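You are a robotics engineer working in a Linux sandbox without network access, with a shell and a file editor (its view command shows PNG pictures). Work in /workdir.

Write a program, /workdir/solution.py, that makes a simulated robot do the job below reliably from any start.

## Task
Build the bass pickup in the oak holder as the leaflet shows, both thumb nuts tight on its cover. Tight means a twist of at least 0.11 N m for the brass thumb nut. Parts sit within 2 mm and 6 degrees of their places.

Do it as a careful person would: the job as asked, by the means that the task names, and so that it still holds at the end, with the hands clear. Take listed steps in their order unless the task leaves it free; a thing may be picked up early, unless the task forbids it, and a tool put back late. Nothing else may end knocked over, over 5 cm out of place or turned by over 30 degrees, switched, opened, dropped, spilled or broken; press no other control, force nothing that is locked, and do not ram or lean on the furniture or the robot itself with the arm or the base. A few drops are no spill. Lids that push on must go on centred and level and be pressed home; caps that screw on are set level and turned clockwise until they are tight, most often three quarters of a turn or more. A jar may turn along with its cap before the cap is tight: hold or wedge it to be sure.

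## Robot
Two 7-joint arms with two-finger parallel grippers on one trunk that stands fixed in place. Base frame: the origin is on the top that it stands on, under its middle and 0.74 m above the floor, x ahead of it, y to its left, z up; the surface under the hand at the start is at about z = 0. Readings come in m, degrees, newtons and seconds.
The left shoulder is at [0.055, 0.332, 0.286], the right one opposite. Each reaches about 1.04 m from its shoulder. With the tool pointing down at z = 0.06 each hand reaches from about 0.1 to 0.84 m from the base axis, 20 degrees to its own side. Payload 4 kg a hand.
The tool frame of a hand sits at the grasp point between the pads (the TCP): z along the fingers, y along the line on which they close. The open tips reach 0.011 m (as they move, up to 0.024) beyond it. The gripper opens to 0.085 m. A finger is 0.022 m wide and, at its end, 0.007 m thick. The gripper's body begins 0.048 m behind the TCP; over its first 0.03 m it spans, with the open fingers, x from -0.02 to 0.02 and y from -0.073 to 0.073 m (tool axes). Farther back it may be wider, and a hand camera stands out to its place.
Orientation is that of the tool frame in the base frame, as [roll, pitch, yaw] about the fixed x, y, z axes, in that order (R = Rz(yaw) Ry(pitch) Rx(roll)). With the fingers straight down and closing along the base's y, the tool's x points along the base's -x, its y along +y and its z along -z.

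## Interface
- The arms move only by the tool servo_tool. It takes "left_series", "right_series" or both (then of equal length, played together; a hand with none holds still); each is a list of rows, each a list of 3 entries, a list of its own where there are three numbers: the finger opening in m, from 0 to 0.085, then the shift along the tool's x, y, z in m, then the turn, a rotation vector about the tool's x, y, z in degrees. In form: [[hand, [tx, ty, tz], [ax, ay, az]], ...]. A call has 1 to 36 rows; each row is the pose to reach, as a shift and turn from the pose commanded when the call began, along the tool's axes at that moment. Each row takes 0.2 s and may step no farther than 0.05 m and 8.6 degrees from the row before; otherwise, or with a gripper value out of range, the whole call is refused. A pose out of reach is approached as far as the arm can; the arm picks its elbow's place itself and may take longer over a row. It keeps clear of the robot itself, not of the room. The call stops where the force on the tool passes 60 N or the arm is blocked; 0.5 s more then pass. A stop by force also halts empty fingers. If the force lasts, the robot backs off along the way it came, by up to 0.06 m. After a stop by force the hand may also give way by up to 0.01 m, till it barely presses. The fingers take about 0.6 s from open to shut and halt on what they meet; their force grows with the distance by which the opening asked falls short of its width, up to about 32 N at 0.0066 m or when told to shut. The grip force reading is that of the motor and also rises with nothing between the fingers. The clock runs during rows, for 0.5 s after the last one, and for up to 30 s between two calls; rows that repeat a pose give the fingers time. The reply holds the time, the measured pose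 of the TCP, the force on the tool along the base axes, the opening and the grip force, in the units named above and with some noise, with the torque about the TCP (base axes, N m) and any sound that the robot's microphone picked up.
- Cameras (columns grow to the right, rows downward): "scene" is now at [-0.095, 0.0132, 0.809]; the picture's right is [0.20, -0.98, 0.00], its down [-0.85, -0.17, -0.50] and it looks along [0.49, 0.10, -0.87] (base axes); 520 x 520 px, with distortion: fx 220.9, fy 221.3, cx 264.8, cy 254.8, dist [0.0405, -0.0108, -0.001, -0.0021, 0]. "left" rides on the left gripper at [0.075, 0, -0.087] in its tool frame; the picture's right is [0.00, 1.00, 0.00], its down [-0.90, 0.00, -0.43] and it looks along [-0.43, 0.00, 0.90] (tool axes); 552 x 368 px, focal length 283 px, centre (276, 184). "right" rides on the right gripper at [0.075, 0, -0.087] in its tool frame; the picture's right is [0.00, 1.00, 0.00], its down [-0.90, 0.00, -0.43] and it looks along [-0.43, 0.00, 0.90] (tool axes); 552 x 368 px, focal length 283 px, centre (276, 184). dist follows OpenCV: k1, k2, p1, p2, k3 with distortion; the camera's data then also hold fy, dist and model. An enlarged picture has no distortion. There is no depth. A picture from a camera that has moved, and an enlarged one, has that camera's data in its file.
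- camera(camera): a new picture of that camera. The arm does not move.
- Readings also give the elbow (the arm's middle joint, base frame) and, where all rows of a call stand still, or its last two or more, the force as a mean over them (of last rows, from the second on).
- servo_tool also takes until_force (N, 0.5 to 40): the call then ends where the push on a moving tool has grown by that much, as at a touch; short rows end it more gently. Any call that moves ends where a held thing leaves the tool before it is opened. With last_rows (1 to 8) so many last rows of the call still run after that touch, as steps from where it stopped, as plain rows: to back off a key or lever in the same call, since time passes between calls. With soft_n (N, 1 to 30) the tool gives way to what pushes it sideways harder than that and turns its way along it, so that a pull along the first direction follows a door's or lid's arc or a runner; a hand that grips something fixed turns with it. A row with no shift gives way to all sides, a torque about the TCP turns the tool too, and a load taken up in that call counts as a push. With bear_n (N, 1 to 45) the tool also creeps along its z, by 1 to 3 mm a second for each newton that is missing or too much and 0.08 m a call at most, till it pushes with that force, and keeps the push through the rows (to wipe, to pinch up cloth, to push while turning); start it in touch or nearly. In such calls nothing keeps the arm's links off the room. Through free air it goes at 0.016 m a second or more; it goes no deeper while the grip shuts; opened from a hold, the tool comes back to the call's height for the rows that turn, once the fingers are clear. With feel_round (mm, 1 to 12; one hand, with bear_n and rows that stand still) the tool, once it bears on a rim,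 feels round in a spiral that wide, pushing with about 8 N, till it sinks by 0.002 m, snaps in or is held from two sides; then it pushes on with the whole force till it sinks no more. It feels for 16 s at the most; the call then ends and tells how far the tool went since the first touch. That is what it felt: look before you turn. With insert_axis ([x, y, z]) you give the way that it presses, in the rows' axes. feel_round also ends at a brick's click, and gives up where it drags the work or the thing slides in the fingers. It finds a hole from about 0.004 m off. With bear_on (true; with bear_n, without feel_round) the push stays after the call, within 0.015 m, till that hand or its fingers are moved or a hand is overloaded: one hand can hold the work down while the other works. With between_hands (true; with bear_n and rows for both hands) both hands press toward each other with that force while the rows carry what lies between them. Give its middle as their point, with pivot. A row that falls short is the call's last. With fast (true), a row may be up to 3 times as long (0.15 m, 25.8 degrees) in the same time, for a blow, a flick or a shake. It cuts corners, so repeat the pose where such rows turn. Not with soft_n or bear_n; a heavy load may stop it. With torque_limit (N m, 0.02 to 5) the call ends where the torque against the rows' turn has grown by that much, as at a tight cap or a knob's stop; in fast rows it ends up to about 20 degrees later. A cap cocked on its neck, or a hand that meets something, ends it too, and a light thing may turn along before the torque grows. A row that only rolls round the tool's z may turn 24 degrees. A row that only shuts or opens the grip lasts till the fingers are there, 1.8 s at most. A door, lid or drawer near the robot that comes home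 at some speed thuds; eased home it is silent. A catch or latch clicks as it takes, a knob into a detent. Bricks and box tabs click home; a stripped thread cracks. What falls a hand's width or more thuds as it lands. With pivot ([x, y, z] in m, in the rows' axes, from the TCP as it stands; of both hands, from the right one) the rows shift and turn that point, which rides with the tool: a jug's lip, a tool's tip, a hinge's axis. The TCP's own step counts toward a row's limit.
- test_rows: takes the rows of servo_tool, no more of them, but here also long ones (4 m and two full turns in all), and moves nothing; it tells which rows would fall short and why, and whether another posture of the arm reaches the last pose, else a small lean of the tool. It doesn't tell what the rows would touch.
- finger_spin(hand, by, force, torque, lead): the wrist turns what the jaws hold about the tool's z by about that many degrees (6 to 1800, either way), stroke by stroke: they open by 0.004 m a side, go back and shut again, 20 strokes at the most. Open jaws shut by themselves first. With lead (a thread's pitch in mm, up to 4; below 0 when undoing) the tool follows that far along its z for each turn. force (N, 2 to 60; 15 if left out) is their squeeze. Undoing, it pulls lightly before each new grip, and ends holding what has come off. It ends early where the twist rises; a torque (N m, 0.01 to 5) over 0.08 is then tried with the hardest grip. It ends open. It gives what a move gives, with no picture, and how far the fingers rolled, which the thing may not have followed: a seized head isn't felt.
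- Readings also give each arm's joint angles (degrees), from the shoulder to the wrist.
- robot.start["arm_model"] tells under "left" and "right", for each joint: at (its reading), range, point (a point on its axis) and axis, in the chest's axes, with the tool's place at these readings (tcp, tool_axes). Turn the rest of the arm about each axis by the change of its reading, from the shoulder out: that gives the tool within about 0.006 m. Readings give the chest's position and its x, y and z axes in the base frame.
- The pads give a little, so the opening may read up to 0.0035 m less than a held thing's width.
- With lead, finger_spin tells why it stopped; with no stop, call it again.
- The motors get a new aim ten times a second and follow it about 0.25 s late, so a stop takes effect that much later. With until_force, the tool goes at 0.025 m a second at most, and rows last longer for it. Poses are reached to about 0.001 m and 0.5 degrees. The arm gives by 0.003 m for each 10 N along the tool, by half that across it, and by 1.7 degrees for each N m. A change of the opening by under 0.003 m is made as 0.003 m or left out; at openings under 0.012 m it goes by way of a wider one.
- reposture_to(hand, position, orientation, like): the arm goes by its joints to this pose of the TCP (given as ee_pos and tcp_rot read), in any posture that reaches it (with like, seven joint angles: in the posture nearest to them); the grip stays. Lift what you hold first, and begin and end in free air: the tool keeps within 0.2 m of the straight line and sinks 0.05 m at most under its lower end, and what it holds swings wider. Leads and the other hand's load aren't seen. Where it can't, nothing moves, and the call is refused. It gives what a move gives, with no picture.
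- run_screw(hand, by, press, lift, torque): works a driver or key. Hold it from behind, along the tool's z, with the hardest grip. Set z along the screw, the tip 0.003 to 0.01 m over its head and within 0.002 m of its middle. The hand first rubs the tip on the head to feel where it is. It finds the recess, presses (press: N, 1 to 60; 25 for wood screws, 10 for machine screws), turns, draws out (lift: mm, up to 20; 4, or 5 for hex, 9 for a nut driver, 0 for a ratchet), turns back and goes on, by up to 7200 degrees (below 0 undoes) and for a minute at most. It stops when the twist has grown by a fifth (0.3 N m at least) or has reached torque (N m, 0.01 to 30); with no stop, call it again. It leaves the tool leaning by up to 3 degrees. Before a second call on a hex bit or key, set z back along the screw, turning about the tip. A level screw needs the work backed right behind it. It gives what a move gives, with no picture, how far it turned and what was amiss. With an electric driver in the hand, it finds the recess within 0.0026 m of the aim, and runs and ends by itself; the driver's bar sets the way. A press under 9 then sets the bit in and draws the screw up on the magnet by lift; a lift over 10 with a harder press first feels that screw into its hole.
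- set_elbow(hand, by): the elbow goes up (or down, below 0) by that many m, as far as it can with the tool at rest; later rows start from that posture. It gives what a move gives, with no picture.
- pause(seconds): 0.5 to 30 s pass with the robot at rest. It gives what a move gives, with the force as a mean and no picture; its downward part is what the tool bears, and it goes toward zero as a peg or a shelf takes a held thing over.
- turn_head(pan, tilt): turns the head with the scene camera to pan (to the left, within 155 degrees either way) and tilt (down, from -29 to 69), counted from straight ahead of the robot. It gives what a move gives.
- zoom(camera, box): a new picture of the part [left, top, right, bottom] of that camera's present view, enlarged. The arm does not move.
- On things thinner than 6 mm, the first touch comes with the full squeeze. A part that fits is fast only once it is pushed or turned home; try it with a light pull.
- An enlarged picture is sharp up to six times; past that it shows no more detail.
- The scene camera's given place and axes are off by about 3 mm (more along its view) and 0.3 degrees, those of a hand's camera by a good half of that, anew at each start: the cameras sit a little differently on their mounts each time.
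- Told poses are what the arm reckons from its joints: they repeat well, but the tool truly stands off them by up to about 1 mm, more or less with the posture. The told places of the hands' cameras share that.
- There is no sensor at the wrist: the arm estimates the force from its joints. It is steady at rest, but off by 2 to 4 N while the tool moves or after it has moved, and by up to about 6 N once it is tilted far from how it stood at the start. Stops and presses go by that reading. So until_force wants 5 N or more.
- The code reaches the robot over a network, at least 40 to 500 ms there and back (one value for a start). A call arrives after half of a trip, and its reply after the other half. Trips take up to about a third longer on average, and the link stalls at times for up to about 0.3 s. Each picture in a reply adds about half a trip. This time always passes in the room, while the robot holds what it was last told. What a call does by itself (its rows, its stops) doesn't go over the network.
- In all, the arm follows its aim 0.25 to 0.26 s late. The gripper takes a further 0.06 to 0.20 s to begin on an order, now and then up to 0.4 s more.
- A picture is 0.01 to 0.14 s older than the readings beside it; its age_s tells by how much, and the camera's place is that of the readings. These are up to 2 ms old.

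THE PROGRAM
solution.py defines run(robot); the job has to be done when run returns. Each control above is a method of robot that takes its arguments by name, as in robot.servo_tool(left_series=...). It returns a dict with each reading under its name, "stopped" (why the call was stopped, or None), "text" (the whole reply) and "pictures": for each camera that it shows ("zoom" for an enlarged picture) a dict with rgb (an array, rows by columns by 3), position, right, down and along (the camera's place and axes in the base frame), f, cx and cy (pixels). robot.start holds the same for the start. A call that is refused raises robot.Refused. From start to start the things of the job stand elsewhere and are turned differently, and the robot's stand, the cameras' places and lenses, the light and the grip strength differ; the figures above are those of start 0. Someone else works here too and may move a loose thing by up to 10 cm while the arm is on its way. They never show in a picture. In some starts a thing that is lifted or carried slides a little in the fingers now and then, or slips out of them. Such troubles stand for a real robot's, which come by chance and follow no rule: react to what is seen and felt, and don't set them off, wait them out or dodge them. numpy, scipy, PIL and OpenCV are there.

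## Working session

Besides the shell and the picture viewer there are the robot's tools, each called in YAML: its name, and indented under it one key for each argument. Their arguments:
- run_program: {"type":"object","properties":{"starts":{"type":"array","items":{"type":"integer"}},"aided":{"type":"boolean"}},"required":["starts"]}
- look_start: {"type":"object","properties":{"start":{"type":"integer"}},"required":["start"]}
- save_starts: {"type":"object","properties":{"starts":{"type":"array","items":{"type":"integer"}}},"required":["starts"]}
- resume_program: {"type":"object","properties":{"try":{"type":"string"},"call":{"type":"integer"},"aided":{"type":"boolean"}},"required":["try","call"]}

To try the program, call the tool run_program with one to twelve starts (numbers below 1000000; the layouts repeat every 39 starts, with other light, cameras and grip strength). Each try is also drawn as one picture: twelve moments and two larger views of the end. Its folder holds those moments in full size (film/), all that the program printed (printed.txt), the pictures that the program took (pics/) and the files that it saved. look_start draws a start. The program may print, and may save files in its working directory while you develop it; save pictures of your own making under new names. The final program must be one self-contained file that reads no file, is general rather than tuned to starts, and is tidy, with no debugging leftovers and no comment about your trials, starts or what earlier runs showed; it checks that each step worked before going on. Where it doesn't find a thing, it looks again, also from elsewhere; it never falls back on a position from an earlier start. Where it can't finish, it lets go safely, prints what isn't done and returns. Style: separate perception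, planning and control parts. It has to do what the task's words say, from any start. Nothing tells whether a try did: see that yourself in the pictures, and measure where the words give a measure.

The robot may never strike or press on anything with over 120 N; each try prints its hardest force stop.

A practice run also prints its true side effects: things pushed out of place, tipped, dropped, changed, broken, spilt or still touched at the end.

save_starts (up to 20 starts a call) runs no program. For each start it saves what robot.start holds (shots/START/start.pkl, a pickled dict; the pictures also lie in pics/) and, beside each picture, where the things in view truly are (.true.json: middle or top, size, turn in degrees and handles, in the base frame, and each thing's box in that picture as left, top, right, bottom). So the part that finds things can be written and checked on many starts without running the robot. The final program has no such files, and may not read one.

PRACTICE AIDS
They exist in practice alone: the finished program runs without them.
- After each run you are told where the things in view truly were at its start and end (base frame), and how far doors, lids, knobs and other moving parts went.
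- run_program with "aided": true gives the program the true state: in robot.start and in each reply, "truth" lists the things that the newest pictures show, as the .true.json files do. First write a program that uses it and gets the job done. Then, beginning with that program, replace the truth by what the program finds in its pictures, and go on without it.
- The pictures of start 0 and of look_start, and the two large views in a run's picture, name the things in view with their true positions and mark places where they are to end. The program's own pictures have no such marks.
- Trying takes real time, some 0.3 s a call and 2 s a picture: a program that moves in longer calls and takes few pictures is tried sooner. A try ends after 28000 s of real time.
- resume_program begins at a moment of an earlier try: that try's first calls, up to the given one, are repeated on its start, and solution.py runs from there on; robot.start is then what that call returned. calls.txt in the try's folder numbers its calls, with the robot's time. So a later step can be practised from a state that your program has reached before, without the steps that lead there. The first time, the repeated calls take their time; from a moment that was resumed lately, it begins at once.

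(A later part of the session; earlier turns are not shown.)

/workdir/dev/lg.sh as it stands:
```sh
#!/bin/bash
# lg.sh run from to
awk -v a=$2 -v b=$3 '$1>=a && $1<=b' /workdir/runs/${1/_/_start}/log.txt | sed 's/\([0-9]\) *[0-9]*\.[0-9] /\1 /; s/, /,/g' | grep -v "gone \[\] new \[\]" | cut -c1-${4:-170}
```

run_program:
  starts: [140,141,142,143,144,145,146,147,148,149,150,175]

```text
start 140: the program ran to its end; ended at 1499 s after 472 calls; force stops 0; side effects: none; picture: runs/059_start140/film.png
truly, at the start (base frame, m): pickup base plate middle [0.038, 0.183, 0.019], turned -166.0 degrees; bar magnet middle [0.285, 0.073, 0.003], turned -169.0 degrees; wound coil middle [0.224, 0.308, 0.007], turned -139.0 degrees; bar magnet middle [0.391, 0.113, 0.003], turned -79.0 degrees; wound coil middle [0.462, 0.207, 0.007], turned 76.0 degrees; steel pole middle [0.417, 0.239, 0.01], turned 83.0 degrees; steel pole middle [0.414, 0.341, 0.01], turned -94.0 degrees; steel pole middle [0.477, 0.552, 0.01], turned 133.0 degrees; steel pole middle [0.474, 0.511, 0.01], turned -177.0 degrees; steel pole middle [0.415, 0.39, 0.01], turned 51.0 degrees; steel pole middle [0.428, 0.602, 0.01], turned -65.0 degrees; steel pole middle [0.391, 0.546, 0.01], turned 123.0 degrees; pickup cover middle [0.51, -0.032, 0.012], turned 6.0 degrees; brass thumb nut middle [0.351, 0.497, 0.006], turned 167.0 degrees; burnt valve middle [0.296, -0.151, 0.063], turned -105.0 degrees; pole block middle [0.259, 0.492, 0.006], turned -90.0 degrees
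truly, at the end (base frame, m): pickup base plate middle [0.334, 0.277, 0.035], turned 90.0 degrees; wound coil middle [0.322, 0.277, 0.035], turned -90.0 degrees; bar magnet middle [0.346, 0.278, 0.024], turned -90.0 degrees; wound coil middle [0.346, 0.277, 0.035], turned 90.0 degrees; steel pole middle [0.346, 0.241, 0.037], turned 21.0 degrees; steel pole middle [0.345, 0.277, 0.037], turned -169.0 degrees; steel pole middle [0.321, 0.259, 0.037], turned 101.0 degrees; steel pole middle [0.345, 0.313, 0.037], turned 147.0 degrees; steel pole middle [0.322, 0.277, 0.037], turned -57.0 degrees; steel pole middle [0.346, 0.295, 0.037], turned 19.0 degrees; steel pole middle [0.322, 0.295, 0.037], turned -79.0 degrees; steel pole middle [0.321, 0.241, 0.037], turned 96.0 degrees; steel pole middle [0.322, 0.313, 0.037], turned 11.0 degrees; pickup cover middle [0.334, 0.277, 0.033], turned 90.0 degrees; brass thumb nut middle [0.334, 0.213, 0.051], turned -50.0 degrees; brass thumb nut middle [0.334, 0.341, 0.051], turned 9.0 degrees
The pickup is built and both thumb nuts are tight.
setbacks: 0
real time 1420 cpu 142

start 141: the program ran to its end; ended at 1700 s after 564 calls; force stops 0; side effects: none; picture: runs/059_start141/film.png
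truly, at the start (base frame, m): pickup base plate middle [0.211, -0.028, 0.019], turned -169.0 degrees; bar magnet middle [0.429, -0.175, 0.003], turned 149.0 degrees; wound coil middle [0.186, 0.207, 0.007], turned 14.0 degrees; bar magnet middle [0.172, 0.061, 0.003], turned -9.0 degrees; wound coil middle [0.397, 0.358, 0.007], turned 42.0 degrees; steel pole middle [0.263, 0.226, 0.01], turned -157.0 degrees; steel pole middle [0.254, 0.16, 0.01], turned 117.0 degrees; steel pole middle [0.265, 0.131, 0.01], turned 20.0 degrees; steel pole middle [0.239, 0.077, 0.01], turned 153.0 degrees; steel pole middle [0.455, 0.233, 0.01], turned -128.0 degrees; steel pole middle [0.336, 0.451, 0.01], turned -74.0 degrees; steel pole middle [0.395, -0.01, 0.01], turned 83.0 degrees; steel pole middle [0.436, 0.088, 0.01], turned 107.0 degrees; pickup cover middle [0.239, -0.147, 0.012], turned 2.0 degrees; brass thumb nut middle [0.385, 0.234, 0.006], turned 6.0 degrees; pickup leaflet middle [0.598, 0.2, 0.133], turned -95.0 degrees
truly, at the end (base frame, m): pickup base plate middle [0.334, 0.127, 0.035], turned -90.0 degrees; wound coil middle [0.346, 0.127, 0.035], turned -90.0 degrees; wound coil middle [0.322, 0.127, 0.035], turned -90.0 degrees; steel pole middle [0.323, 0.128, 0.037], turned 168.0 degrees; steel pole middle [0.323, 0.11, 0.037], turned -168.0 degrees; steel pole middle [0.322, 0.092, 0.037], turned -79.0 degrees; steel pole middle [0.346, 0.109, 0.037], turned 123.0 degrees; steel pole middle [0.346, 0.091, 0.037], turned -32.0 degrees; steel pole middle [0.346, 0.127, 0.037], turned 170.0 degrees; steel pole middle [0.323, 0.164, 0.037], turned 12.0 degrees; steel pole middle [0.323, 0.146, 0.037], turned 85.0 degrees; steel pole middle [0.347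, 0.163, 0.037], turned 100.0 degrees; steel pole middle [0.347, 0.145, 0.037], turned 103.0 degrees; pickup cover middle [0.335, 0.127, 0.033], turned -90.0 degrees; brass thumb nut middle [0.334, 0.063, 0.051], turned -33.0 degrees; brass thumb nut middle [0.334, 0.191, 0.051], turned 22.0 degrees
The pickup is built and both thumb nuts are tight.
setbacks: 6
real time 1713 cpu 230

start 142: the program ran to its end; ended at 1825 s after 577 calls; force stops 0; side effects: none; picture: runs/059_start142/film.png
truly, at the start (base frame, m): pickup base plate middle [0.263, -0.105, 0.019], turned -87.0 degrees; bar magnet middle [0.217, 0.143, 0.003], turned 135.0 degrees; wound coil middle [0.453, 0.012, 0.007], turned -143.0 degrees; bar magnet middle [0.126, -0.116, 0.003], turned 91.0 degrees; wound coil middle [0.105, 0.219, 0.007], turned 116.0 degrees; steel pole middle [0.33, 0.222, 0.01], turned 108.0 degrees; steel pole middle [0.217, 0.07, 0.01], turned -101.0 degrees; steel pole middle [0.325, -0.028, 0.013], turned 135.0 degrees; steel pole middle [0.397, 0.246, 0.01], turned 136.0 degrees; steel pole middle [0.419, 0.365, 0.01], turned -37.0 degrees; steel pole middle [0.195, 0.407, 0.01], turned -3.0 degrees; steel pole middle [0.162, 0.307, 0.01], turned -94.0 degrees; steel pole middle [0.423, 0.109, 0.01], turned -10.0 degrees; pickup cover middle [0.417, -0.162, 0.012], turned 36.0 degrees; brass thumb nut middle [0.36, 0.245, 0.006], turned -97.0 degrees; brass thumb nut middle [0.447, 0.151, 0.006], turned -91.0 degrees
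truly, at the end (base frame, m): pickup base plate middle [0.334, 0.077, 0.035], turned -90.0 degrees; bar magnet middle [0.346, 0.078, 0.024], turned 90.0 degrees; wound coil middle [0.346, 0.077, 0.035], turned -90.0 degrees; wound coil middle [0.322, 0.078, 0.035], turned -90.0 degrees; steel pole middle [0.345, 0.078, 0.037], turned 101.0 degrees; steel pole middle [0.345, 0.06, 0.037], turned -123.0 degrees; steel pole middle [0.322, 0.114, 0.037], turned 135.0 degrees; steel pole middle [0.346, 0.114, 0.037], turned 100.0 degrees; steel pole middle [0.346, 0.096, 0.037], turned 136.0 degrees; steel pole middle [0.322, 0.096, 0.037], turned -124.0 degrees; steel pole middle [0.322, 0.078, 0.037], turned -35.0 degrees; steel pole middle [0.322, 0.06, 0.037], turned 100.0 degrees; pickup cover middle [0.334, 0.077, 0.033], turned 89.0 degrees; brass thumb nut middle [0.334, 0.141, 0.051], turned 131.0 degrees; brass thumb nut middle [0.333, 0.013, 0.051], turned -92.0 degrees
The pickup is built and both thumb nuts are tight.
setbacks: 7
real time 1707 cpu 255

start 143: the program ran to its end; ended at 1394 s after 487 calls; force stops 0; side effects: none; picture: runs/059_start143/film.png
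truly, at the start (base frame, m): pickup base plate middle [0.23, -0.014, 0.019], turned 85.0 degrees; bar magnet middle [0.196, 0.139, 0.003], turned 22.0 degrees; bar magnet middle [0.391, 0.4, 0.003], turned 144.0 degrees; wound coil middle [0.437, 0.202, 0.007], turned -158.0 degrees; steel pole middle [0.427, 0.5, 0.01], turned 90.0 degrees; steel pole middle [0.353, 0.149, 0.01], turned -17.0 degrees; steel pole middle [0.341, 0.457, 0.01], turned 46.0 degrees; steel pole middle [0.334, 0.538, 0.01], turned -56.0 degrees; steel pole middle [0.47, 0.391, 0.01], turned -42.0 degrees; steel pole middle [0.306, 0.596, 0.01], turned 7.0 degrees; steel pole middle [0.261, 0.331, 0.01], turned 15.0 degrees; pickup cover middle [0.35, 0.026, 0.012], turned -108.0 degrees; pole block middle [0.259, 0.492, 0.006], turned -90.0 degrees; burnt valve middle [0.296, -0.151, 0.063], turned -105.0 degrees; pickup leaflet middle [0.611, 0.278, 0.133], turned -90.0 degrees; output valve middle [0.242, -0.151, 0.063], turned -62.0 degrees
truly, at the end (base frame, m): pickup base plate middle [0.334, 0.277, 0.035], turned 90.0 degrees; wound coil middle [0.322, 0.277, 0.035], turned -90.0 degrees; bar magnet middle [0.322, 0.277, 0.024], turned 91.0 degrees; wound coil middle [0.346, 0.277, 0.035], turned -90.0 degrees; steel pole middle [0.346, 0.295, 0.037], turned 79.0 degrees; steel pole middle [0.347, 0.241, 0.037], turned -78.0 degrees; steel pole middle [0.322, 0.277, 0.037], turned -72.0 degrees; steel pole middle [0.346, 0.277, 0.037], turned 34.0 degrees; steel pole middle [0.346, 0.313, 0.037], turned -78.0 degrees; steel pole middle [0.323, 0.313, 0.037], turned -45.0 degrees; steel pole middle [0.346, 0.259, 0.037], turned 10.0 degrees; steel pole middle [0.322,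 0.295, 0.037], turned -25.0 degrees; pickup cover middle [0.335, 0.276, 0.033], turned -90.0 degrees; brass thumb nut middle [0.334, 0.341, 0.051], turned -136.0 degrees
The pickup is built and both thumb nuts are tight.
setbacks: 0
real time 1460 cpu 147

start 144: the program ran to its end; ended at 1562 s after 507 calls; force stops 0; side effects: none; picture: runs/059_start144/film.png
truly, at the start (base frame, m): pickup base plate middle [0.21, 0.285, 0.019], turned 58.0 degrees; bar magnet middle [0.129, 0.674, 0.003], turned 105.0 degrees; wound coil middle [0.35, 0.842, 0.007], turned -94.0 degrees; bar magnet middle [0.436, 0.617, 0.003], turned 70.0 degrees; wound coil middle [0.424, 0.78, 0.007], turned -133.0 degrees; steel pole middle [0.404, 0.703, 0.01], turned 13.0 degrees; steel pole middle [0.223, 0.6, 0.01], turned 39.0 degrees; steel pole middle [0.4, 0.875, 0.01], turned -118.0 degrees; steel pole middle [0.065, 0.766, 0.01], turned -142.0 degrees; steel pole middle [0.429, 0.529, 0.01], turned -123.0 degrees; steel pole middle [0.146, 0.754, 0.01], turned 35.0 degrees; steel pole middle [0.259, 0.643, 0.01], turned 106.0 degrees; steel pole middle [0.137, 0.633, 0.016], turned -73.0 degrees; steel pole middle [0.278, 0.606, 0.01], turned -157.0 degrees; steel pole middle [0.339, 0.75, 0.01], turned -111.0 degrees; pickup cover middle [0.326, 0.369, 0.012], turned -97.0 degrees
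truly, at the end (base frame, m): pickup base plate middle [0.334, 0.577, 0.035], turned 90.0 degrees; bar magnet middle [0.323, 0.578, 0.024], turned 90.0 degrees; wound coil middle [0.323, 0.577, 0.035], turned -90.0 degrees; bar magnet middle [0.347, 0.578, 0.024], turned 90.0 degrees; wound coil middle [0.347, 0.578, 0.035], turned 90.0 degrees; steel pole middle [0.347, 0.614, 0.037], turned -5.0 degrees; steel pole middle [0.347, 0.596, 0.037], turned 12.0 degrees; steel pole middle [0.323, 0.596, 0.037], turned -145.0 degrees; steel pole middle [0.323, 0.578, 0.037], turned -168.0 degrees; steel pole middle [0.347, 0.578, 0.037], turned -101.0 degrees; steel pole middle [0.323, 0.56, 0.037], turned 12.0 degrees; steel pole middle [0.347, 0.56, 0.037], turned 79.0 degrees; steel pole middle [0.323, 0.614, 0.037], turned 35.0 degrees; steel pole middle [0.347, 0.542, 0.037], turned 116.0 degrees; steel pole middle [0.323, 0.542, 0.037], turned -123.0 degrees; pickup cover middle [0.335, 0.577, 0.033], turned -90.0 degrees
The pickup is built and both thumb nuts are tight.
setbacks: 3
real time 1512 cpu 140

start 145: the program ran to its end; ended at 1570 s after 524 calls; force stops 0; side effects: none; picture: runs/059_start145/film.png
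truly, at the start (base frame, m): pickup base plate middle [0.191, -0.21, 0.019], turned 173.0 degrees; bar magnet middle [0.455, 0.019, 0.003], turned 134.0 degrees; wound coil middle [0.373, 0.274, 0.007], turned 4.0 degrees; bar magnet middle [0.431, -0.069, 0.003], turned 147.0 degrees; wound coil middle [0.443, 0.368, 0.007], turned -180.0 degrees; steel pole middle [0.414, 0.078, 0.01], turned 53.0 degrees; steel pole middle [0.524, 0.338, 0.01], turned 91.0 degrees; steel pole middle [0.263, 0.017, 0.01], turned -15.0 degrees; steel pole middle [0.422, 0.325, 0.01], turned 109.0 degrees; steel pole middle [0.462, 0.232, 0.01], turned -38.0 degrees; steel pole middle [0.48, 0.082, 0.01], turned -121.0 degrees; steel pole middle [0.396, 0.205, 0.01], turned -137.0 degrees; pickup cover middle [0.339, -0.137, 0.012], turned -84.0 degrees; brass thumb nut middle [0.413, -0.175, 0.006], turned 10.0 degrees; pickup leaflet middle [0.619, 0.065, 0.133], turned -90.0 degrees; pole block middle [0.259, 0.292, 0.006], turned -90.0 degrees
truly, at the end (base frame, m): pickup base plate middle [0.334, 0.077, 0.035], turned -90.0 degrees; bar magnet middle [0.346, 0.077, 0.024], turned 90.0 degrees; wound coil middle [0.346, 0.078, 0.035], turned -90.0 degrees; bar magnet middle [0.322, 0.078, 0.024], turned 90.0 degrees; wound coil middle [0.322, 0.078, 0.035], turned -90.0 degrees; steel pole middle [0.346, 0.042, 0.037], turned 114.0 degrees; steel pole middle [0.346, 0.078, 0.037], turned 7.0 degrees; steel pole middle [0.322, 0.078, 0.037], turned 34.0 degrees; steel pole middle [0.346, 0.06, 0.037], turned -1.0 degrees; steel pole middle [0.322, 0.06, 0.037], turned 56.0 degrees; steel pole middle [0.322, 0.042, 0.037], turned -68.0 degrees; steel pole middle [0.346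, 0.114, 0.037], turned -170.0 degrees; steel pole middle [0.322, 0.113, 0.037], turned 149.0 degrees; steel pole middle [0.322, 0.096, 0.037], turned -146.0 degrees; steel pole middle [0.346, 0.096, 0.037], turned -169.0 degrees; pickup cover middle [0.334, 0.078, 0.033], turned -90.0 degrees
The pickup is built and both thumb nuts are tight.
setbacks: 8
real time 1570 cpu 200

start 146: the program ran to its end; ended at 1584 s after 498 calls; force stops 0; side effects: none; picture: runs/059_start146/film.png
truly, at the start (base frame, m): pickup base plate middle [0.073, 0.142, 0.019], turned -164.0 degrees; bar magnet middle [0.391, 0.144, 0.003], turned 41.0 degrees; wound coil middle [0.188, 0.366, 0.007], turned -10.0 degrees; bar magnet middle [0.462, 0.122, 0.003], turned 92.0 degrees; wound coil middle [0.451, 0.317, 0.007], turned -102.0 degrees; steel pole middle [0.407, 0.361, 0.01], turned 161.0 degrees; steel pole middle [0.262, 0.281, 0.01], turned 70.0 degrees; steel pole middle [0.417, 0.453, 0.01], turned -69.0 degrees; steel pole middle [0.458, 0.42, 0.01], turned -26.0 degrees; steel pole middle [0.408, 0.316, 0.01], turned -120.0 degrees; steel pole middle [0.267, 0.32, 0.01], turned -103.0 degrees; steel pole middle [0.398, 0.199, 0.01], turned -79.0 degrees; pickup cover middle [0.27, 0.086, 0.012], turned -73.0 degrees; brass thumb nut middle [0.266, 0.372, 0.006], turned 165.0 degrees; pickup leaflet middle [0.609, 0.307, 0.133], turned -93.0 degrees; burnt valve middle [0.296, -0.151, 0.063], turned -105.0 degrees
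truly, at the end (base frame, m): pickup base plate middle [0.334, 0.277, 0.035], turned -90.0 degrees; wound coil middle [0.322, 0.276, 0.035], turned -91.0 degrees; wound coil middle [0.346, 0.276, 0.035], turned -91.0 degrees; steel pole middle [0.321, 0.24, 0.037], turned 101.0 degrees; steel pole middle [0.345, 0.24, 0.037], turned 124.0 degrees; steel pole middle [0.321, 0.258, 0.037], turned -102.0 degrees; steel pole middle [0.322, 0.312, 0.037], turned 85.0 degrees; steel pole middle [0.346, 0.276, 0.037], turned -101.0 degrees; steel pole middle [0.345, 0.258, 0.037], turned -146.0 degrees; steel pole middle [0.322, 0.294, 0.037], turned -141.0 degrees; steel pole middle [0.322, 0.276, 0.037], turned 80.0 degrees; steel pole middle [0.346, 0.312, 0.037], turned -12.0 degrees; steel pole middle [0.346, 0.294, 0.037], turned -12.0 degrees; pickup cover middle [0.334, 0.276, 0.033], turned -91.0 degrees; brass thumb nut middle [0.334, 0.341, 0.051], turned -149.0 degrees
The pickup is built and both thumb nuts are tight.
setbacks: 3
real time 1599 cpu 199

start 147: the program ran to its end; ended at 1302 s after 442 calls; force stops 0; side effects: none; picture: runs/059_start147/film.png
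truly, at the start (base frame, m): pickup base plate middle [0.306, -0.128, 0.019], turned -106.0 degrees; bar magnet middle [0.241, 0.038, 0.003], turned 79.0 degrees; wound coil middle [0.437, 0.356, 0.007], turned -8.0 degrees; bar magnet middle [0.45, 0.044, 0.003], turned -175.0 degrees; wound coil middle [0.438, 0.245, 0.007], turned -113.0 degrees; steel pole middle [0.467, 0.001, 0.01], turned 150.0 degrees; steel pole middle [0.494, 0.197, 0.01], turned -13.0 degrees; steel pole middle [0.387, -0.053, 0.01], turned 51.0 degrees; steel pole middle [0.486, 0.099, 0.01], turned 14.0 degrees; pickup cover middle [0.455, -0.184, 0.012], turned 81.0 degrees; brass thumb nut middle [0.475, 0.156, 0.006], turned 53.0 degrees; pickup leaflet middle [0.618, 0.077, 0.133], turned -90.0 degrees; pole block middle [0.259, 0.292, 0.006], turned -90.0 degrees; burnt valve middle [0.296, -0.351, 0.063], turned -105.0 degrees; output valve middle [0.242, -0.351, 0.063], turned -62.0 degrees; scrap tray middle [0.429, -0.381, 0.015], turned -90.0 degrees
truly, at the end (base frame, m): pickup base plate middle [0.334, 0.078, 0.035], turned -90.0 degrees; wound coil middle [0.322, 0.078, 0.035], turned -91.0 degrees; bar magnet middle [0.322, 0.078, 0.024], turned 90.0 degrees; wound coil middle [0.346, 0.077, 0.035], turned -90.0 degrees; steel pole middle [0.322, 0.096, 0.037], turned 145.0 degrees; steel pole middle [0.346, 0.077, 0.037], turned 145.0 degrees; steel pole middle [0.322, 0.042, 0.037], turned -103.0 degrees; steel pole middle [0.347, 0.113, 0.037], turned -147.0 degrees; steel pole middle [0.323, 0.114, 0.037], turned -11.0 degrees; steel pole middle [0.322, 0.078, 0.037], turned 10.0 degrees; steel pole middle [0.346, 0.059, 0.037], turned -12.0 degrees; steel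 pole middle [0.346, 0.041, 0.037], turned 108.0 degrees; steel pole middle [0.346, 0.095, 0.037], turned 55.0 degrees; pickup cover middle [0.334, 0.078, 0.033], turned 90.0 degrees; brass thumb nut middle [0.334, 0.142, 0.051], turned 115.0 degrees; brass thumb nut middle [0.334, 0.014, 0.051], turned -109.0 degrees
The pickup is built and both thumb nuts are tight.
setbacks: 0
real time 1504 cpu 166

start 148: the program ran to its end; ended at 1558 s after 500 calls; force stops 0; side effects: none; picture: runs/059_start148/film.png
truly, at the start (base frame, m): pickup base plate middle [0.215, -0.101, 0.019], turned -101.0 degrees; bar magnet middle [0.411, 0.04, 0.003], turned 66.0 degrees; wound coil middle [0.435, 0.204, 0.007], turned 146.0 degrees; bar magnet middle [0.461, -0.224, 0.003], turned 124.0 degrees; wound coil middle [0.18, 0.109, 0.007], turned -57.0 degrees; steel pole middle [0.362, 0.238, 0.01], turned -166.0 degrees; steel pole middle [0.348, 0.32, 0.01], turned -112.0 degrees; steel pole middle [0.44, 0.364, 0.01], turned -97.0 degrees; steel pole middle [0.416, 0.134, 0.01], turned 7.0 degrees; steel pole middle [0.479, 0.129, 0.01], turned -128.0 degrees; steel pole middle [0.347, 0.284, 0.01], turned 140.0 degrees; steel pole middle [0.38, 0.344, 0.01], turned -136.0 degrees; steel pole middle [0.398, 0.1, 0.01], turned -23.0 degrees; steel pole middle [0.192, 0.286, 0.01], turned -173.0 degrees; steel pole middle [0.409, 0.343, 0.01], turned -16.0 degrees; pickup cover middle [0.355, -0.137, 0.012], turned 110.0 degrees
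truly, at the end (base frame, m): pickup base plate middle [0.334, 0.077, 0.035], turned -90.0 degrees; bar magnet middle [0.347, 0.077, 0.024], turned 91.0 degrees; wound coil middle [0.347, 0.076, 0.035], turned 91.0 degrees; wound coil middle [0.323, 0.076, 0.035], turned -89.0 degrees; steel pole middle [0.346, 0.094, 0.037], turned -168.0 degrees; steel pole middle [0.323, 0.04, 0.037], turned 147.0 degrees; steel pole middle [0.323, 0.094, 0.037], turned -123.0 degrees; steel pole middle [0.347, 0.058, 0.037], turned 23.0 degrees; steel pole middle [0.347, 0.076, 0.037], turned -101.0 degrees; steel pole middle [0.347, 0.112, 0.037], turned 147.0 degrees; steel pole middle [0.323, 0.058, 0.037], turned 170.0 degrees; steel pole middle [0.347, 0.04, 0.037], turned 56.0 degrees; steel pole middle [0.323, 0.112, 0.037], turned 79.0 degrees; steel pole middle [0.323, 0.076, 0.037], turned -34.0 degrees; pickup cover middle [0.335, 0.076, 0.033], turned 90.0 degrees; brass thumb nut middle [0.335, 0.013, 0.051], turned 46.0 degrees
The pickup is built and both thumb nuts are tight.
setbacks: 1
real time 1571 cpu 180

start 149: the program ran to its end; ended at 1402 s after 472 calls; force stops 0; side effects: none; picture: runs/059_start149/film.png
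truly, at the start (base frame, m): pickup base plate middle [0.18, 0.216, 0.019], turned 71.0 degrees; bar magnet middle [0.425, -0.04, 0.003], turned 96.0 degrees; wound coil middle [0.356, 0.51, 0.007], turned 180.0 degrees; bar magnet middle [0.26, -0.135, 0.003], turned 98.0 degrees; wound coil middle [0.44, 0.32, 0.007], turned 9.0 degrees; steel pole middle [0.353, 0.357, 0.01], turned 135.0 degrees; steel pole middle [0.45, 0.477, 0.01], turned 33.0 degrees; steel pole middle [0.399, 0.13, 0.01], turned 2.0 degrees; steel pole middle [0.307, 0.298, 0.01], turned 120.0 degrees; steel pole middle [0.398, 0.102, 0.01], turned -73.0 degrees; steel pole middle [0.411, 0.242, 0.01], turned -171.0 degrees; steel pole middle [0.45, 0.102, 0.01], turned 14.0 degrees; pickup cover middle [0.348, -0.038, 0.012], turned -76.0 degrees; brass thumb nut middle [0.341, 0.415, 0.006], turned -90.0 degrees; brass thumb nut middle [0.439, 0.205, 0.006], turned 153.0 degrees; pole block middle [0.259, 0.392, 0.006], turned -90.0 degrees
truly, at the end (base frame, m): pickup base plate middle [0.334, 0.177, 0.035], turned 90.0 degrees; wound coil middle [0.322, 0.177, 0.035], turned 91.0 degrees; wound coil middle [0.346, 0.177, 0.035], turned -89.0 degrees; steel pole middle [0.322, 0.195, 0.037], turned 168.0 degrees; steel pole middle [0.323, 0.177, 0.037], turned -147.0 degrees; steel pole middle [0.346, 0.214, 0.037], turned 102.0 degrees; steel pole middle [0.323, 0.159, 0.037], turned -100.0 degrees; steel pole middle [0.347, 0.142, 0.037], turned 51.0 degrees; steel pole middle [0.322, 0.213, 0.037], turned 123.0 degrees; steel pole middle [0.346, 0.178, 0.037], turned 170.0 degrees; steel pole middle [0.346, 0.196, 0.037], turned 10.0 degrees; pickup cover middle [0.334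, 0.177, 0.033], turned -90.0 degrees; brass thumb nut middle [0.334, 0.241, 0.051], turned 144.0 degrees; brass thumb nut middle [0.334, 0.113, 0.051], turned 148.0 degrees
The pickup is built and both thumb nuts are tight.
setbacks: 0
real time 1577 cpu 194

start 150: the program ran to its end; ended at 1531 s after 501 calls; force stops 0; side effects: none; picture: runs/059_start150/film.png
truly, at the start (base frame, m): pickup base plate middle [0.288, 0.033, 0.019], turned 53.0 degrees; bar magnet middle [0.239, 0.177, 0.003], turned 23.0 degrees; bar magnet middle [0.478, 0.401, 0.003], turned -78.0 degrees; wound coil middle [0.476, 0.55, 0.007], turned -96.0 degrees; steel pole middle [0.416, 0.545, 0.01], turned 143.0 degrees; steel pole middle [0.373, 0.427, 0.01], turned -3.0 degrees; steel pole middle [0.404, 0.39, 0.01], turned -4.0 degrees; steel pole middle [0.458, 0.329, 0.01], turned 8.0 degrees; pickup cover middle [0.445, 0.198, 0.012], turned -68.0 degrees; pickup leaflet middle [0.617, 0.294, 0.133], turned -90.0 degrees; burnt valve middle [0.296, -0.151, 0.063], turned -105.0 degrees; pole block middle [0.259, 0.492, 0.006], turned -90.0 degrees; scrap tray middle [0.429, -0.181, 0.015], turned -90.0 degrees; output valve middle [0.242, -0.151, 0.063], turned -62.0 degrees; burnt valve middle [0.296, -0.215, 0.063], turned -55.0 degrees; valve block middle [0.269, -0.183, 0.012], turned -90.0 degrees
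truly, at the end (base frame, m): pickup base plate middle [0.334, 0.277, 0.035], turned 90.0 degrees; wound coil middle [0.322, 0.277, 0.035], turned -90.0 degrees; bar magnet middle [0.322, 0.277, 0.024], turned -90.0 degrees; wound coil middle [0.346, 0.277, 0.035], turned -90.0 degrees; steel pole middle [0.323, 0.295, 0.037], turned -124.0 degrees; steel pole middle [0.323, 0.313, 0.037], turned -123.0 degrees; steel pole middle [0.346, 0.313, 0.037], turned 126.0 degrees; steel pole middle [0.346, 0.295, 0.037], turned -33.0 degrees; steel pole middle [0.346, 0.277, 0.037], turned -10.0 degrees; steel pole middle [0.346, 0.241, 0.037], turned -101.0 degrees; steel pole middle [0.322, 0.24, 0.037], turned 33.0 degrees; steel pole middle [0.346, 0.259, 0.037], turned -11.0 degrees; steel pole middle [0.323, 0.259, 0.037], turned -167.0 degrees; steel pole middle [0.322, 0.277, 0.037], turned 120.0 degrees; pickup cover middle [0.334, 0.276, 0.033], turned -91.0 degrees; brass thumb nut middle [0.334, 0.341, 0.051], turned 172.0 degrees
The pickup is built and both thumb nuts are tight.
setbacks: 0
real time 1609 cpu 173

start 175: the program ran to its end; ended at 2231 s after 760 calls; force stops 0; side effects: none; picture: runs/059_start175/film.png
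truly, at the start (base frame, m): pickup base plate middle [0.164, -0.17, 0.019], turned -151.0 degrees; bar magnet middle [0.416, 0.016, 0.003], turned -93.0 degrees; wound coil middle [0.388, 0.175, 0.007], turned 153.0 degrees; bar magnet middle [0.364, -0.111, 0.003], turned 121.0 degrees; wound coil middle [0.431, 0.392, 0.007], turned -35.0 degrees; steel pole middle [0.353, 0.413, 0.01], turned 157.0 degrees; steel pole middle [0.383, 0.113, 0.01], turned 29.0 degrees; steel pole middle [0.265, 0.234, 0.006], turned 87.0 degrees; steel pole middle [0.313, -0.001, 0.01], turned 6.0 degrees; steel pole middle [0.353, 0.088, 0.01], turned -31.0 degrees; steel pole middle [0.366, -0.017, 0.01], turned -146.0 degrees; pickup cover middle [0.289, -0.093, 0.012], turned -90.0 degrees; pickup leaflet middle [0.561, 0.11, 0.133], turned -93.0 degrees; pole block middle [0.209, 0.342, 0.006], turned -90.0 degrees; burnt valve middle [0.246, -0.301, 0.063], turned -105.0 degrees; output valve middle [0.192, -0.301, 0.063], turned -62.0 degrees
truly, at the end (base frame, m): pickup base plate middle [0.284, 0.127, 0.035], turned -90.0 degrees; bar magnet middle [0.296, 0.127, 0.024], turned -89.0 degrees; wound coil middle [0.297, 0.127, 0.035], turned 91.0 degrees; wound coil middle [0.273, 0.127, 0.035], turned -90.0 degrees; steel pole middle [0.272, 0.163, 0.037], turned 147.0 degrees; steel pole middle [0.296, 0.163, 0.037], turned 111.0 degrees; steel pole middle [0.273, 0.109, 0.037], turned -19.0 degrees; steel pole middle [0.296, 0.109, 0.037], turned 58.0 degrees; steel pole middle [0.272, 0.127, 0.037], turned -147.0 degrees; steel pole middle [0.272, 0.145, 0.037], turned 35.0 degrees; steel pole middle [0.273, 0.091, 0.037], turned -25.0 degrees; steel pole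 middle [0.297, 0.091, 0.037], turned -92.0 degrees; steel pole middle [0.296, 0.145, 0.037], turned -101.0 degrees; steel pole middle [0.296, 0.127, 0.037], turned -146.0 degrees; pickup cover middle [0.284, 0.126, 0.033], turned -90.0 degrees; brass thumb nut middle [0.284, 0.191, 0.051], turned 103.0 degrees
The pickup is built and both thumb nuts are tight.
setbacks: 8
real time 1912 cpu 355
```

```bash
cd /workdir && grep SETBACK runs/059_start*/log.txt | sed 's/runs.059_start//; s/.log.txt://' | cut -c1-130; ls runs/059_start144 runs/059_start144/film
```

```text
141 215 135.7 !! SETBACK near pole 1 the left arm was stopped on its way
141 215 135.7 !! SETBACK near pole 1 the pole has slipped out of the fingers
141 295 163.0 !! SETBACK near pole 4 the right arm was stopped on its way
141 295 163.0 !! SETBACK near pole 4 the pole has slipped out of the fingers
141 309 175.0 !! SETBACK near pole 4 the right arm was stopped on its way
141 310 175.0 !! SETBACK near pole 4 the pole has slipped out of the fingers
142 112 112.4 !! SETBACK near coil the right arm was stopped on its way
142 112 112.4 !! SETBACK near coil the coil has slipped out of the fingers
142 247 143.9 !! SETBACK near pole 2 the pole has slipped out of the fingers
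142 258 155.6 !! SETBACK near pole 2 the pole has slipped out of the fingers
142 267 167.3 !! SETBACK near pole 2 the pole has gone from its place
142 401 210.0 !! SETBACK near pole 5 no pole is to be found
142 406 219.9 !! SETBACK near pole 5 the pole cannot be got at
144  88  72.9 !! SETBACK near magnet the fingers did not get hold of the magnet
144 301 117.1 !! SETBACK near pole 5 the pole has gone from its place
144 443 137.6 !! SETBACK left thumb nut the fingers did not get hold of the thumb nut
145 268 128.1 !! SETBACK near pole 4 the right arm was stopped on its way
145 268 128.1 !! SETBACK near pole 4 the pole has slipped out of the fingers
145 318 163.0 !! SETBACK near pole 5 the right arm was stopped on its way
145 318 163.0 !! SETBACK near pole 5 the pole has slipped out of the fingers
145 326 175.3 !! SETBACK near pole 5 the pole has gone from its place
145 339 183.6 !! SETBACK near pole 5 the fingers did not get hold of the pole
145 397 194.6 !! SETBACK right thumb nut the right arm was stopped on its way
145 397 194.6 !! SETBACK right thumb nut the thumb nut has slipped out of the fingers
146  88  76.4 !! SETBACK far coil the fingers did not get hold of the coil
146 245 139.6 !! SETBACK near pole 2 the left arm was stopped on its way
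146 245 139.6 !! SETBACK near pole 2 the pole has slipped out of the fingers
148  86  76.6 !! SETBACK far coil the fingers did not get hold of the coil
175 110  91.7 !! SETBACK near coil the fingers did not get hold of the coil
175 154 110.8 !! SETBACK far pole 2 the left arm was stopped on its way
175 154 110.8 !! SETBACK far pole 2 the pole has slipped out of the fingers
175 270 144.8 !! SETBACK far pole 4 the pole has slipped out of the fingers
175 302 154.1 !! SETBACK far pole 5 the right arm was stopped on its way
175 302 154.1 !! SETBACK far pole 5 the pole has slipped out of the fingers
175 400 198.3 !! SETBACK near pole 3 the pole cannot be got at
175 434 254.6 !! SETBACK near pole 3 the pole cannot be got at
runs/059_start144:
calls.txt
film
film.png
log.txt
pics
printed.txt
rec.pkl
solution.py

runs/059_start144/film:
00_0s.png
01_38s.png
02_102s.png
03_153s.png
04_252s.png
05_348s.png
06_540s.png
07_747s.png
08_920s.png
09_1083s.png
10_1345s.png
11_1562s.png
```

View /workdir/runs/059_start145/film.png

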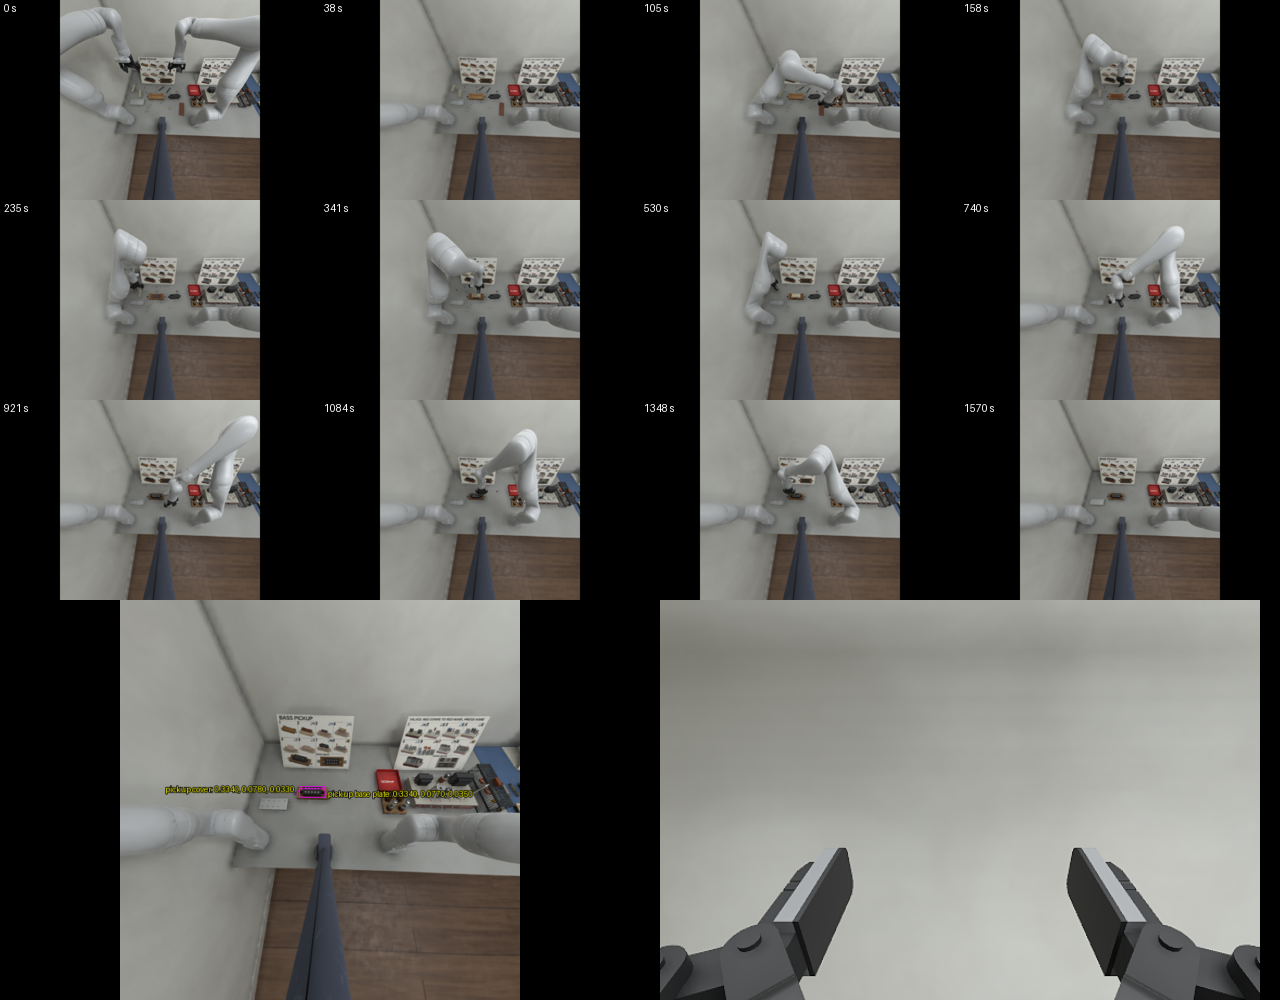

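```bash
cd /workdir && cat > dev/ends.py <<'EOF'
import sys,glob,cv2,numpy as np
ims=[]
for d in sorted(glob.glob(f'/workdir/runs/{sys.argv[1]}_start*')):
    fs=sorted(glob.glob(d+'/pics/*zoom*.png'),key=lambda f:int(f.split('/')[-1].split('_')[0]))
    pick=[fs[-1],fs[-int(sys.argv[2]) if len(sys.argv)>2 else -2]]
    for f in pick[:1 if len(sys.argv)<3 else 2]:
        im=cv2.resize(cv2.imread(f),(345,230));cv2.putText(im,d.split('start')[-1]+':'+f.split('/')[-1][:3],(5,16),0,.55,(0,0,255),2);ims.append(im)
while len(ims)%4: ims.append(ims[0]*0)
cv2.imwrite('/workdir/pics/s0.png',np.vstack([np.hstack(ims[i:i+4]) for i in range(0,len(ims),4)]))
EOF
ls runs/059_start145/pics | tail -4; python3 dev/ends.py 059; dev/lg.sh 059_142 330 440 190 | head -60
```

```text
534_zoom.json
534_zoom.png
581_zoom.json
581_zoom.png
 330 attempt == near pole 3 open
 332 held [0.2,0.0,0.2,0.0,-0.5,0.0] s0.75
 332 register s0.70 d=[-0.1,-0.5,-0.0,-0.0,0.1,0.1]
 332 remeasure near coil off=[-0.2,-0.3,-0.0,0.0,0.0,0.2]
 332 bring [near pole 3] -> Move(right [323.1,75.4,60.5] tilt-1 yaw-90 gap13 c0.1)
 334 lower 0.2 err [ 0.3 -0.1] z 78.7
 335 held [-0.0,-0.0,-0.1,0.0,0.1,0.0] s0.97
 335 register s0.75 d=[0.3,0.0,-0.0,-0.0,0.0,0.1]
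 335 remeasure near coil off=[-0.3,-0.3,-0.0,0.0,0.0,0.1]
 337 lower 0.4 err [ 0.1 -0.3] z 65.4
 337 insert near pole 3 True
 338 attempt == near pole 3 open
 341 register s0.67 d=[-0.4,0.3,0.4,0.1,0.0,-0.1]
 341 inspect True [0.0,-0.2,-0.4,0.2,0.1,-0.0] s1.22
 341 remeasure near pole 3 off=[-0.2,-0.3,-0.0,0.0,-0.0,-0.0]
 341 attempt == near pole 3 done
 341 fetching [pole@[410.0,367.4,4.6] h153 up0.00 s0.87,Move(left [419.1,362.8,27.2] tilt25 yaw153 gap25 c9.0)]
 346 fetching [pole@[411.5,372.6,4.6] h150 up0.00 s0.83,Move(left [420.3,367.4,27.2] tilt25 yaw150 gap25 c7.4)]
 348 lower 0.3 err [ 0.3 -0.1] z 27.5
 350 attempt == near pole 4 open
 350 bring [near pole 4] -> None
 350 setting_down Move(left [398.9,287.6,27.2] tilt25 yaw120 gap22 c1.0)
 352 lower 2.5 err [0.1 0.2] z 27.7
 353 attempt == near pole 4 open
 355 fetching [pole@[393.9,296.6,4.7] h151 up0.01 s1.00,Move(left [401.9,282.7,24.2] tilt52 yaw120 gap25 c1.5)]
 357 fetching [pole@[395.6,296.7,4.7] h151 up0.01 s0.84,Move(left [403.6,282.8,24.2] tilt52 yaw120 gap25 c1.1)]
 359 lower 0.4 err [ 0.1 -0.4] z 24.6
 361 attempt == near pole 4 open
 361 bring [near pole 4] -> None
 361 setting_down Move(left [403.5,279.5,26.2] tilt-38 yaw-60 gap22 c3.5)
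 364 lower 2.8 err [-0.3 -0. ] z 27.0
 365 attempt == near pole 4 open
 367 fetching [pole@[393.5,296.4,9.5] h-60 up1.00 s1.00,Move(left [393.5,296.4,33.2] tilt0 yaw-30 gap25 c2.9)]
 369 fetching [pole@[392.2,296.9,9.5] h0 up1.00 s0.73,Move(left [392.2,296.9,33.2] tilt0 yaw-30 gap25 c2.0)]
 371 lower 0.1 err [0.2 0.1] z 33.3
 373 attempt == near pole 4 open
 375 held [0.4,0.1,0.1,0.1,-0.7,0.0] s0.87
 375 register s0.71 d=[2.3,-0.6,1.1,-0.1,-0.0,0.5]
 375 remeasure near coil off=[-0.3,-0.2,-0.0,0.0,-0.0,-0.1]
 375 bring [near pole 4] -> Move(left [323.1,95.5,62.1] tilt-1 yaw-90 gap13 c0.2)
 377 lower -0.5 err [-0.1 -0. ] z 79.6
 378 held [0.1,0.1,0.0,0.0,-0.3,0.0] s0.87
 378 register s0.70 d=[0.1,0.1,-0.3,-0.0,-0.0,0.1]
 378 remeasure near coil off=[-0.4,-0.2,-0.0,0.0,0.0,-0.2]
 380 lower -0.1 err [0.3 0.4] z 66.2
 380 insert near pole 4 True
 381 attempt == near pole 4 open
 384 register s0.64 d=[-0.3,-0.2,0.3,-0.0,-0.1,-0.1]
 384 inspect True [0.0,-0.0,-0.1,0.1,0.0,0.0] s0.85
 384 remeasure near pole 4 off=[-0.0,-0.0,-0.0,0.0,0.0,0.0]
 384 attempt == near pole 4 done
 386 look_at [[53.9,56.2,8.0]] -> view
 388 look_at [[453.8,156.5,8.0]] -> view
 393 look_at [[573.7,316.5,8.0]] -> view
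 395 look_at [[253.7,336.4,8.0]] -> view
 397 look_at [[73.8,296.3,8.0]] -> view
 401 look_at [[94.1,-243.7,8.0]] -> view
 401 !! SETBACK near pole 5 no pole is to be found
 402 register s0.00 d=[0.0,0.0,-0.0,-0.0,-0.0,0.0]
 402 inspect False [0.0,-0.0,0.0,-0.0,-0.0,0.0] s0.00
```

View /workdir/pics/s0.png

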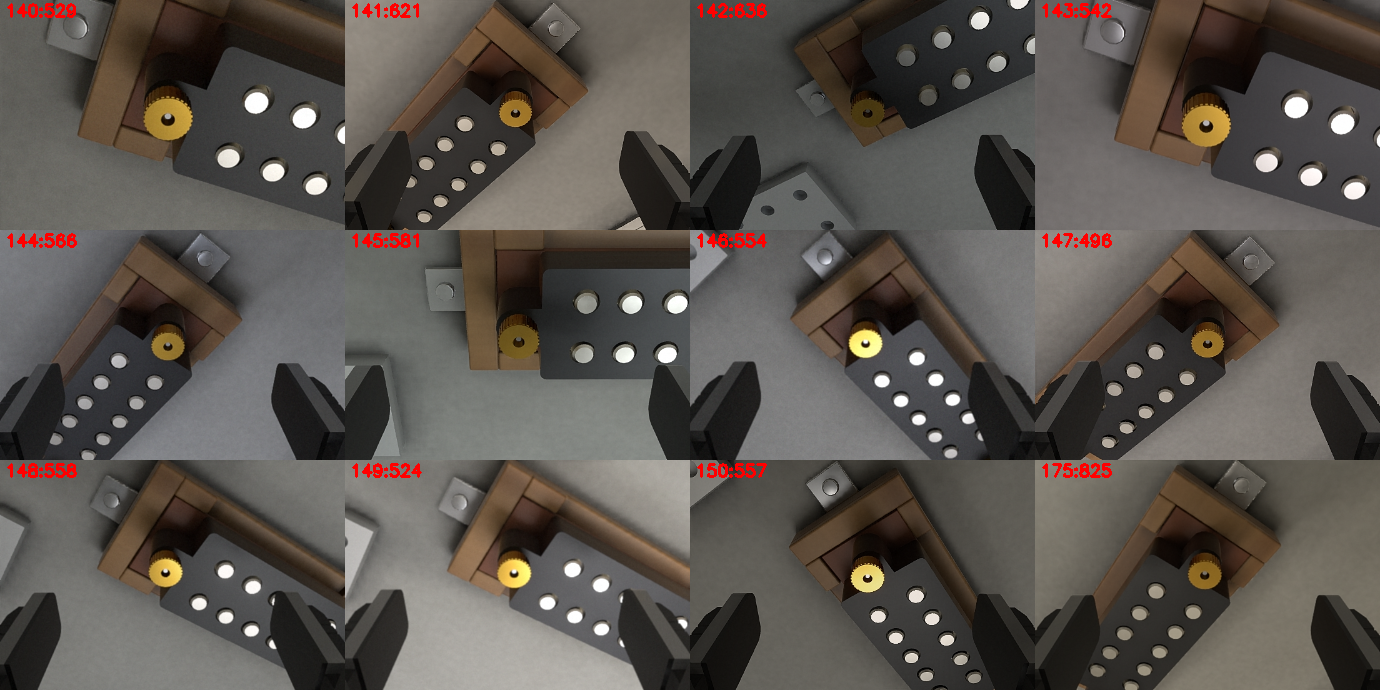

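```bash
cd /workdir && dev/lg.sh 059_142 402 440 200 | grep -v "register\|remeasure\|held" | head -24; echo; dev/lg.sh 059_175 385 470 200 | grep -v "register\|remeasure\|held" | head -50
```

```text
 402 inspect False [0.0,-0.0,0.0,-0.0,-0.0,0.0] s0.00
 404 inspect False [-0.0,-0.0,-3.7,0.0,-0.0,0.0] s0.00
 406 look_at [[323.0,113.3,29.1],210] -> view
 406 observe gone [] new ['pole@[324.5,99.0,40.8] h-1 up0.97 s0.67','pole@[326.9,43.8,32.2] h-0 up0.98 s0.71']
 406 attempt == near pole 5 open
 406 fetching [None,None]
 406 fetching [None,None]
 406 !! SETBACK near pole 5 the pole cannot be got at
 407 inspect False [-0.0,-0.0,-3.3,0.0,0.0,0.0] s0.00
 409 inspect False [0.2,0.1,-3.9,-0.0,0.2,0.0] s0.00
 411 look_at [[326.9,43.8,32.2],210] -> view
 411 observe gone ['pole@[324.5,99.0,40.8] h-1 up0.97 s0.67'] new []
 411 attempt == near pole 5 open
 413 look_at [[313.9,96.4,8.0]] -> view
 413 observe gone [] new ['pole@[327.2,-28.0,9.5] h0 up1.00 s0.65']
 413 fetching [pole@[327.2,-28.0,9.5] h0 up1.00 s0.65,Move(left [327.2,-28.0,33.2] tilt0 yaw-90 gap25 c5.1)]
 415 fetching [pole@[325.3,-25.4,9.5] h0 up1.00 s1.05,Move(left [325.4,-29.7,32.9] tilt-10 yaw-90 gap25 c8.9)]
 417 fetching [pole@[325.3,-27.8,14.2] h-0 up1.00 s1.13,Move(left [325.3,-27.8,37.9] tilt0 yaw-90 gap25 c3.0)]
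 419 fetching [pole@[325.1,-27.6,14.2] h-0 up1.00 s1.08,Move(left [325.1,-27.6,37.9] tilt0 yaw-90 gap25 c3.0)]
 421 lower -0.1 err [ 0.1 -0.4] z 37.8
 423 attempt == near pole 5 open
 425 bring [near pole 5] -> Move(left [322.5,113.3,62.2] tilt-0 yaw-89 gap13 c0.2)
 427 lower 0.2 err [ 0.2 -0.2] z 80.4
 430 lower 0.1 err [0.3 0.1] z 65.9

 385 bring [near pole 2] -> Move(right [272.5,108.2,61.3] tilt-0 yaw90 gap13 c0.0)
 387 lower 0.6 err [ 0.2 -0.3] z 79.9
 390 lower 0.6 err [ 0.3 -0.3] z 66.1
 390 insert near pole 2 True
 391 attempt == near pole 2 open
 394 inspect True [-0.0,-0.1,-0.3,0.1,-0.1,0.0] s1.04
 394 attempt == near pole 2 done
 394 fetching [pole@[263.7,234.5,4.6] h9 up0.00 s0.81,Move(right [285.9,244.0,27.9] tilt20 yaw108 gap0 c-1.8 stroke [-76. -25.])]
 396 fetching [pole@[263.4,227.9,4.6] h-0 up0.00 s0.48,Move(right [287.4,230.0,33.4] tilt20 yaw90 gap0 c4.0 stroke [-80.  -0.])]
 398 fetching [pole@[264.2,233.2,4.6] h-0 up0.00 s0.41,Move(right [285.1,246.5,27.9] tilt20 yaw108 gap0 c-0.6 stroke [-76. -25.])]
 400 fetching [pole@[264.4,227.5,4.6] h-0 up0.00 s0.48,Move(right [288.4,229.7,33.4] tilt20 yaw90 gap0 c3.6 stroke [-80.  -0.])]
 400 !! SETBACK near pole 3 the pole cannot be got at
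 402 look_at [[264.4,227.5,4.6],210] -> view
 402 observe gone [] new ['pole@[264.7,236.6,8.8] h-81 up-0.09 s0.58']
 402 attempt == near pole 3 open
 402 fetching [pole@[334.7,105.1,4.6] h0 up0.00 s0.79,Move(right [338.8,78.5,25.6] tilt0 yaw162 gap0 c-3.6 stroke [25. 76.])]
 404 observe gone [] new ['pole@[279.8,99.8,47.2] h48 up-0.17 s0.55']
 404 fetching [pole@[335.0,105.9,4.6] h0 up0.00 s0.74,Move(right [339.0,79.4,25.6] tilt0 yaw162 gap0 c-4.3 stroke [25. 76.])]
 406 lower 0.2 err [ 0.1 -0.1] z 25.8
 407 drag [pole@[359.2,181.8,4.6] h0 up0.00 s0.74,Move(right [339.0,79.4,25.6] tilt0 yaw162 gap0 c-4.3 stroke [25. 76.])] -> None
 407 attempt == near pole 3 open
 411 look_at [[347.3,144.0,4.6],210] -> view
 411 observe gone ['pole@[359.2,181.8,4.6] h0 up0.00 s0.74','pole@[279.8,99.8,47.2] h48 up-0.17 s0.55'] new ['pole@[349.1,169.4,4.6] h3 up0.00 s0.86']
 411 attempt == near pole 3 open
 411 fetching [pole@[247.0,412.4,8.4] h13 up0.77 s0.63,Move(left [240.8,426.8,31.3] tilt48 yaw144 gap0 c4.6 stroke [ 65. -47.])]
 418 observe gone ['pole@[247.0,412.4,8.4] h13 up0.77 s0.63'] new []
 420 lower -0.5 err [-0.2  0.2] z 30.8
 421 drag [pole@[311.9,366.0,8.4] h13 up0.77 s0.63,Move(left [240.8,426.8,31.3] tilt48 yaw144 gap0 c4.6 stroke [ 65. -47.])] -> None
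 421 attempt == near pole 3 open
 425 look_at [[279.4,388.9,8.4],210] -> view
 425 attempt == near pole 3 open
 425 fetching [pole@[349.1,169.4,4.6] h3 up0.00 s0.86,Move(left [349.1,145.4,25.6] tilt0 yaw90 gap0 c-6.6 stroke [-0. 80.])]
 427 fetching [pole@[350.3,167.6,4.6] h3 up0.00 s0.81,Move(left [350.3,143.6,25.6] tilt0 yaw90 gap0 c-7.2 stroke [-0. 80.])]
 429 lower -0.1 err [-0.   0.6] z 25.5
 430 drag [pole@[350.3,248.6,4.6] h3 up0.00 s0.81,Move(left [350.3,143.6,25.6] tilt0 yaw90 gap0 c-7.2 stroke [-0. 80.])] -> None
 430 attempt == near pole 3 open
 434 look_at [[350.2,207.6,4.6],210] -> view
 434 observe gone [] new ['pole@[348.5,239.2,4.6] h0 up0.00 s0.83']
 434 attempt == near pole 3 open
 434 fetching [None,None]
 434 fetching [None,None]
 434 !! SETBACK near pole 3 the pole cannot be got at
 436 look_at [[348.5,239.2,4.6],210] -> view
 436 attempt == near pole 3 open
 436 fetching [pole@[348.2,239.6,4.6] h0 up0.00 s0.74,Move(left [348.2,239.6,24.8] tilt0 yaw-180 gap25 c3.8)]
 438 fetching [pole@[348.5,239.4,4.6] h0 up0.00 s0.80,Move(left [348.5,239.4,24.8] tilt0 yaw-180 gap25 c3.1)]
 440 lower 0.2 err [-0.3  0.5] z 25.0
 442 attempt == near pole 3 open
 442 bring [near pole 3] -> None
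 442 setting_down Move(left [343.3,307.7,24.8] tilt0 yaw-150 gap21 c3.3)
```

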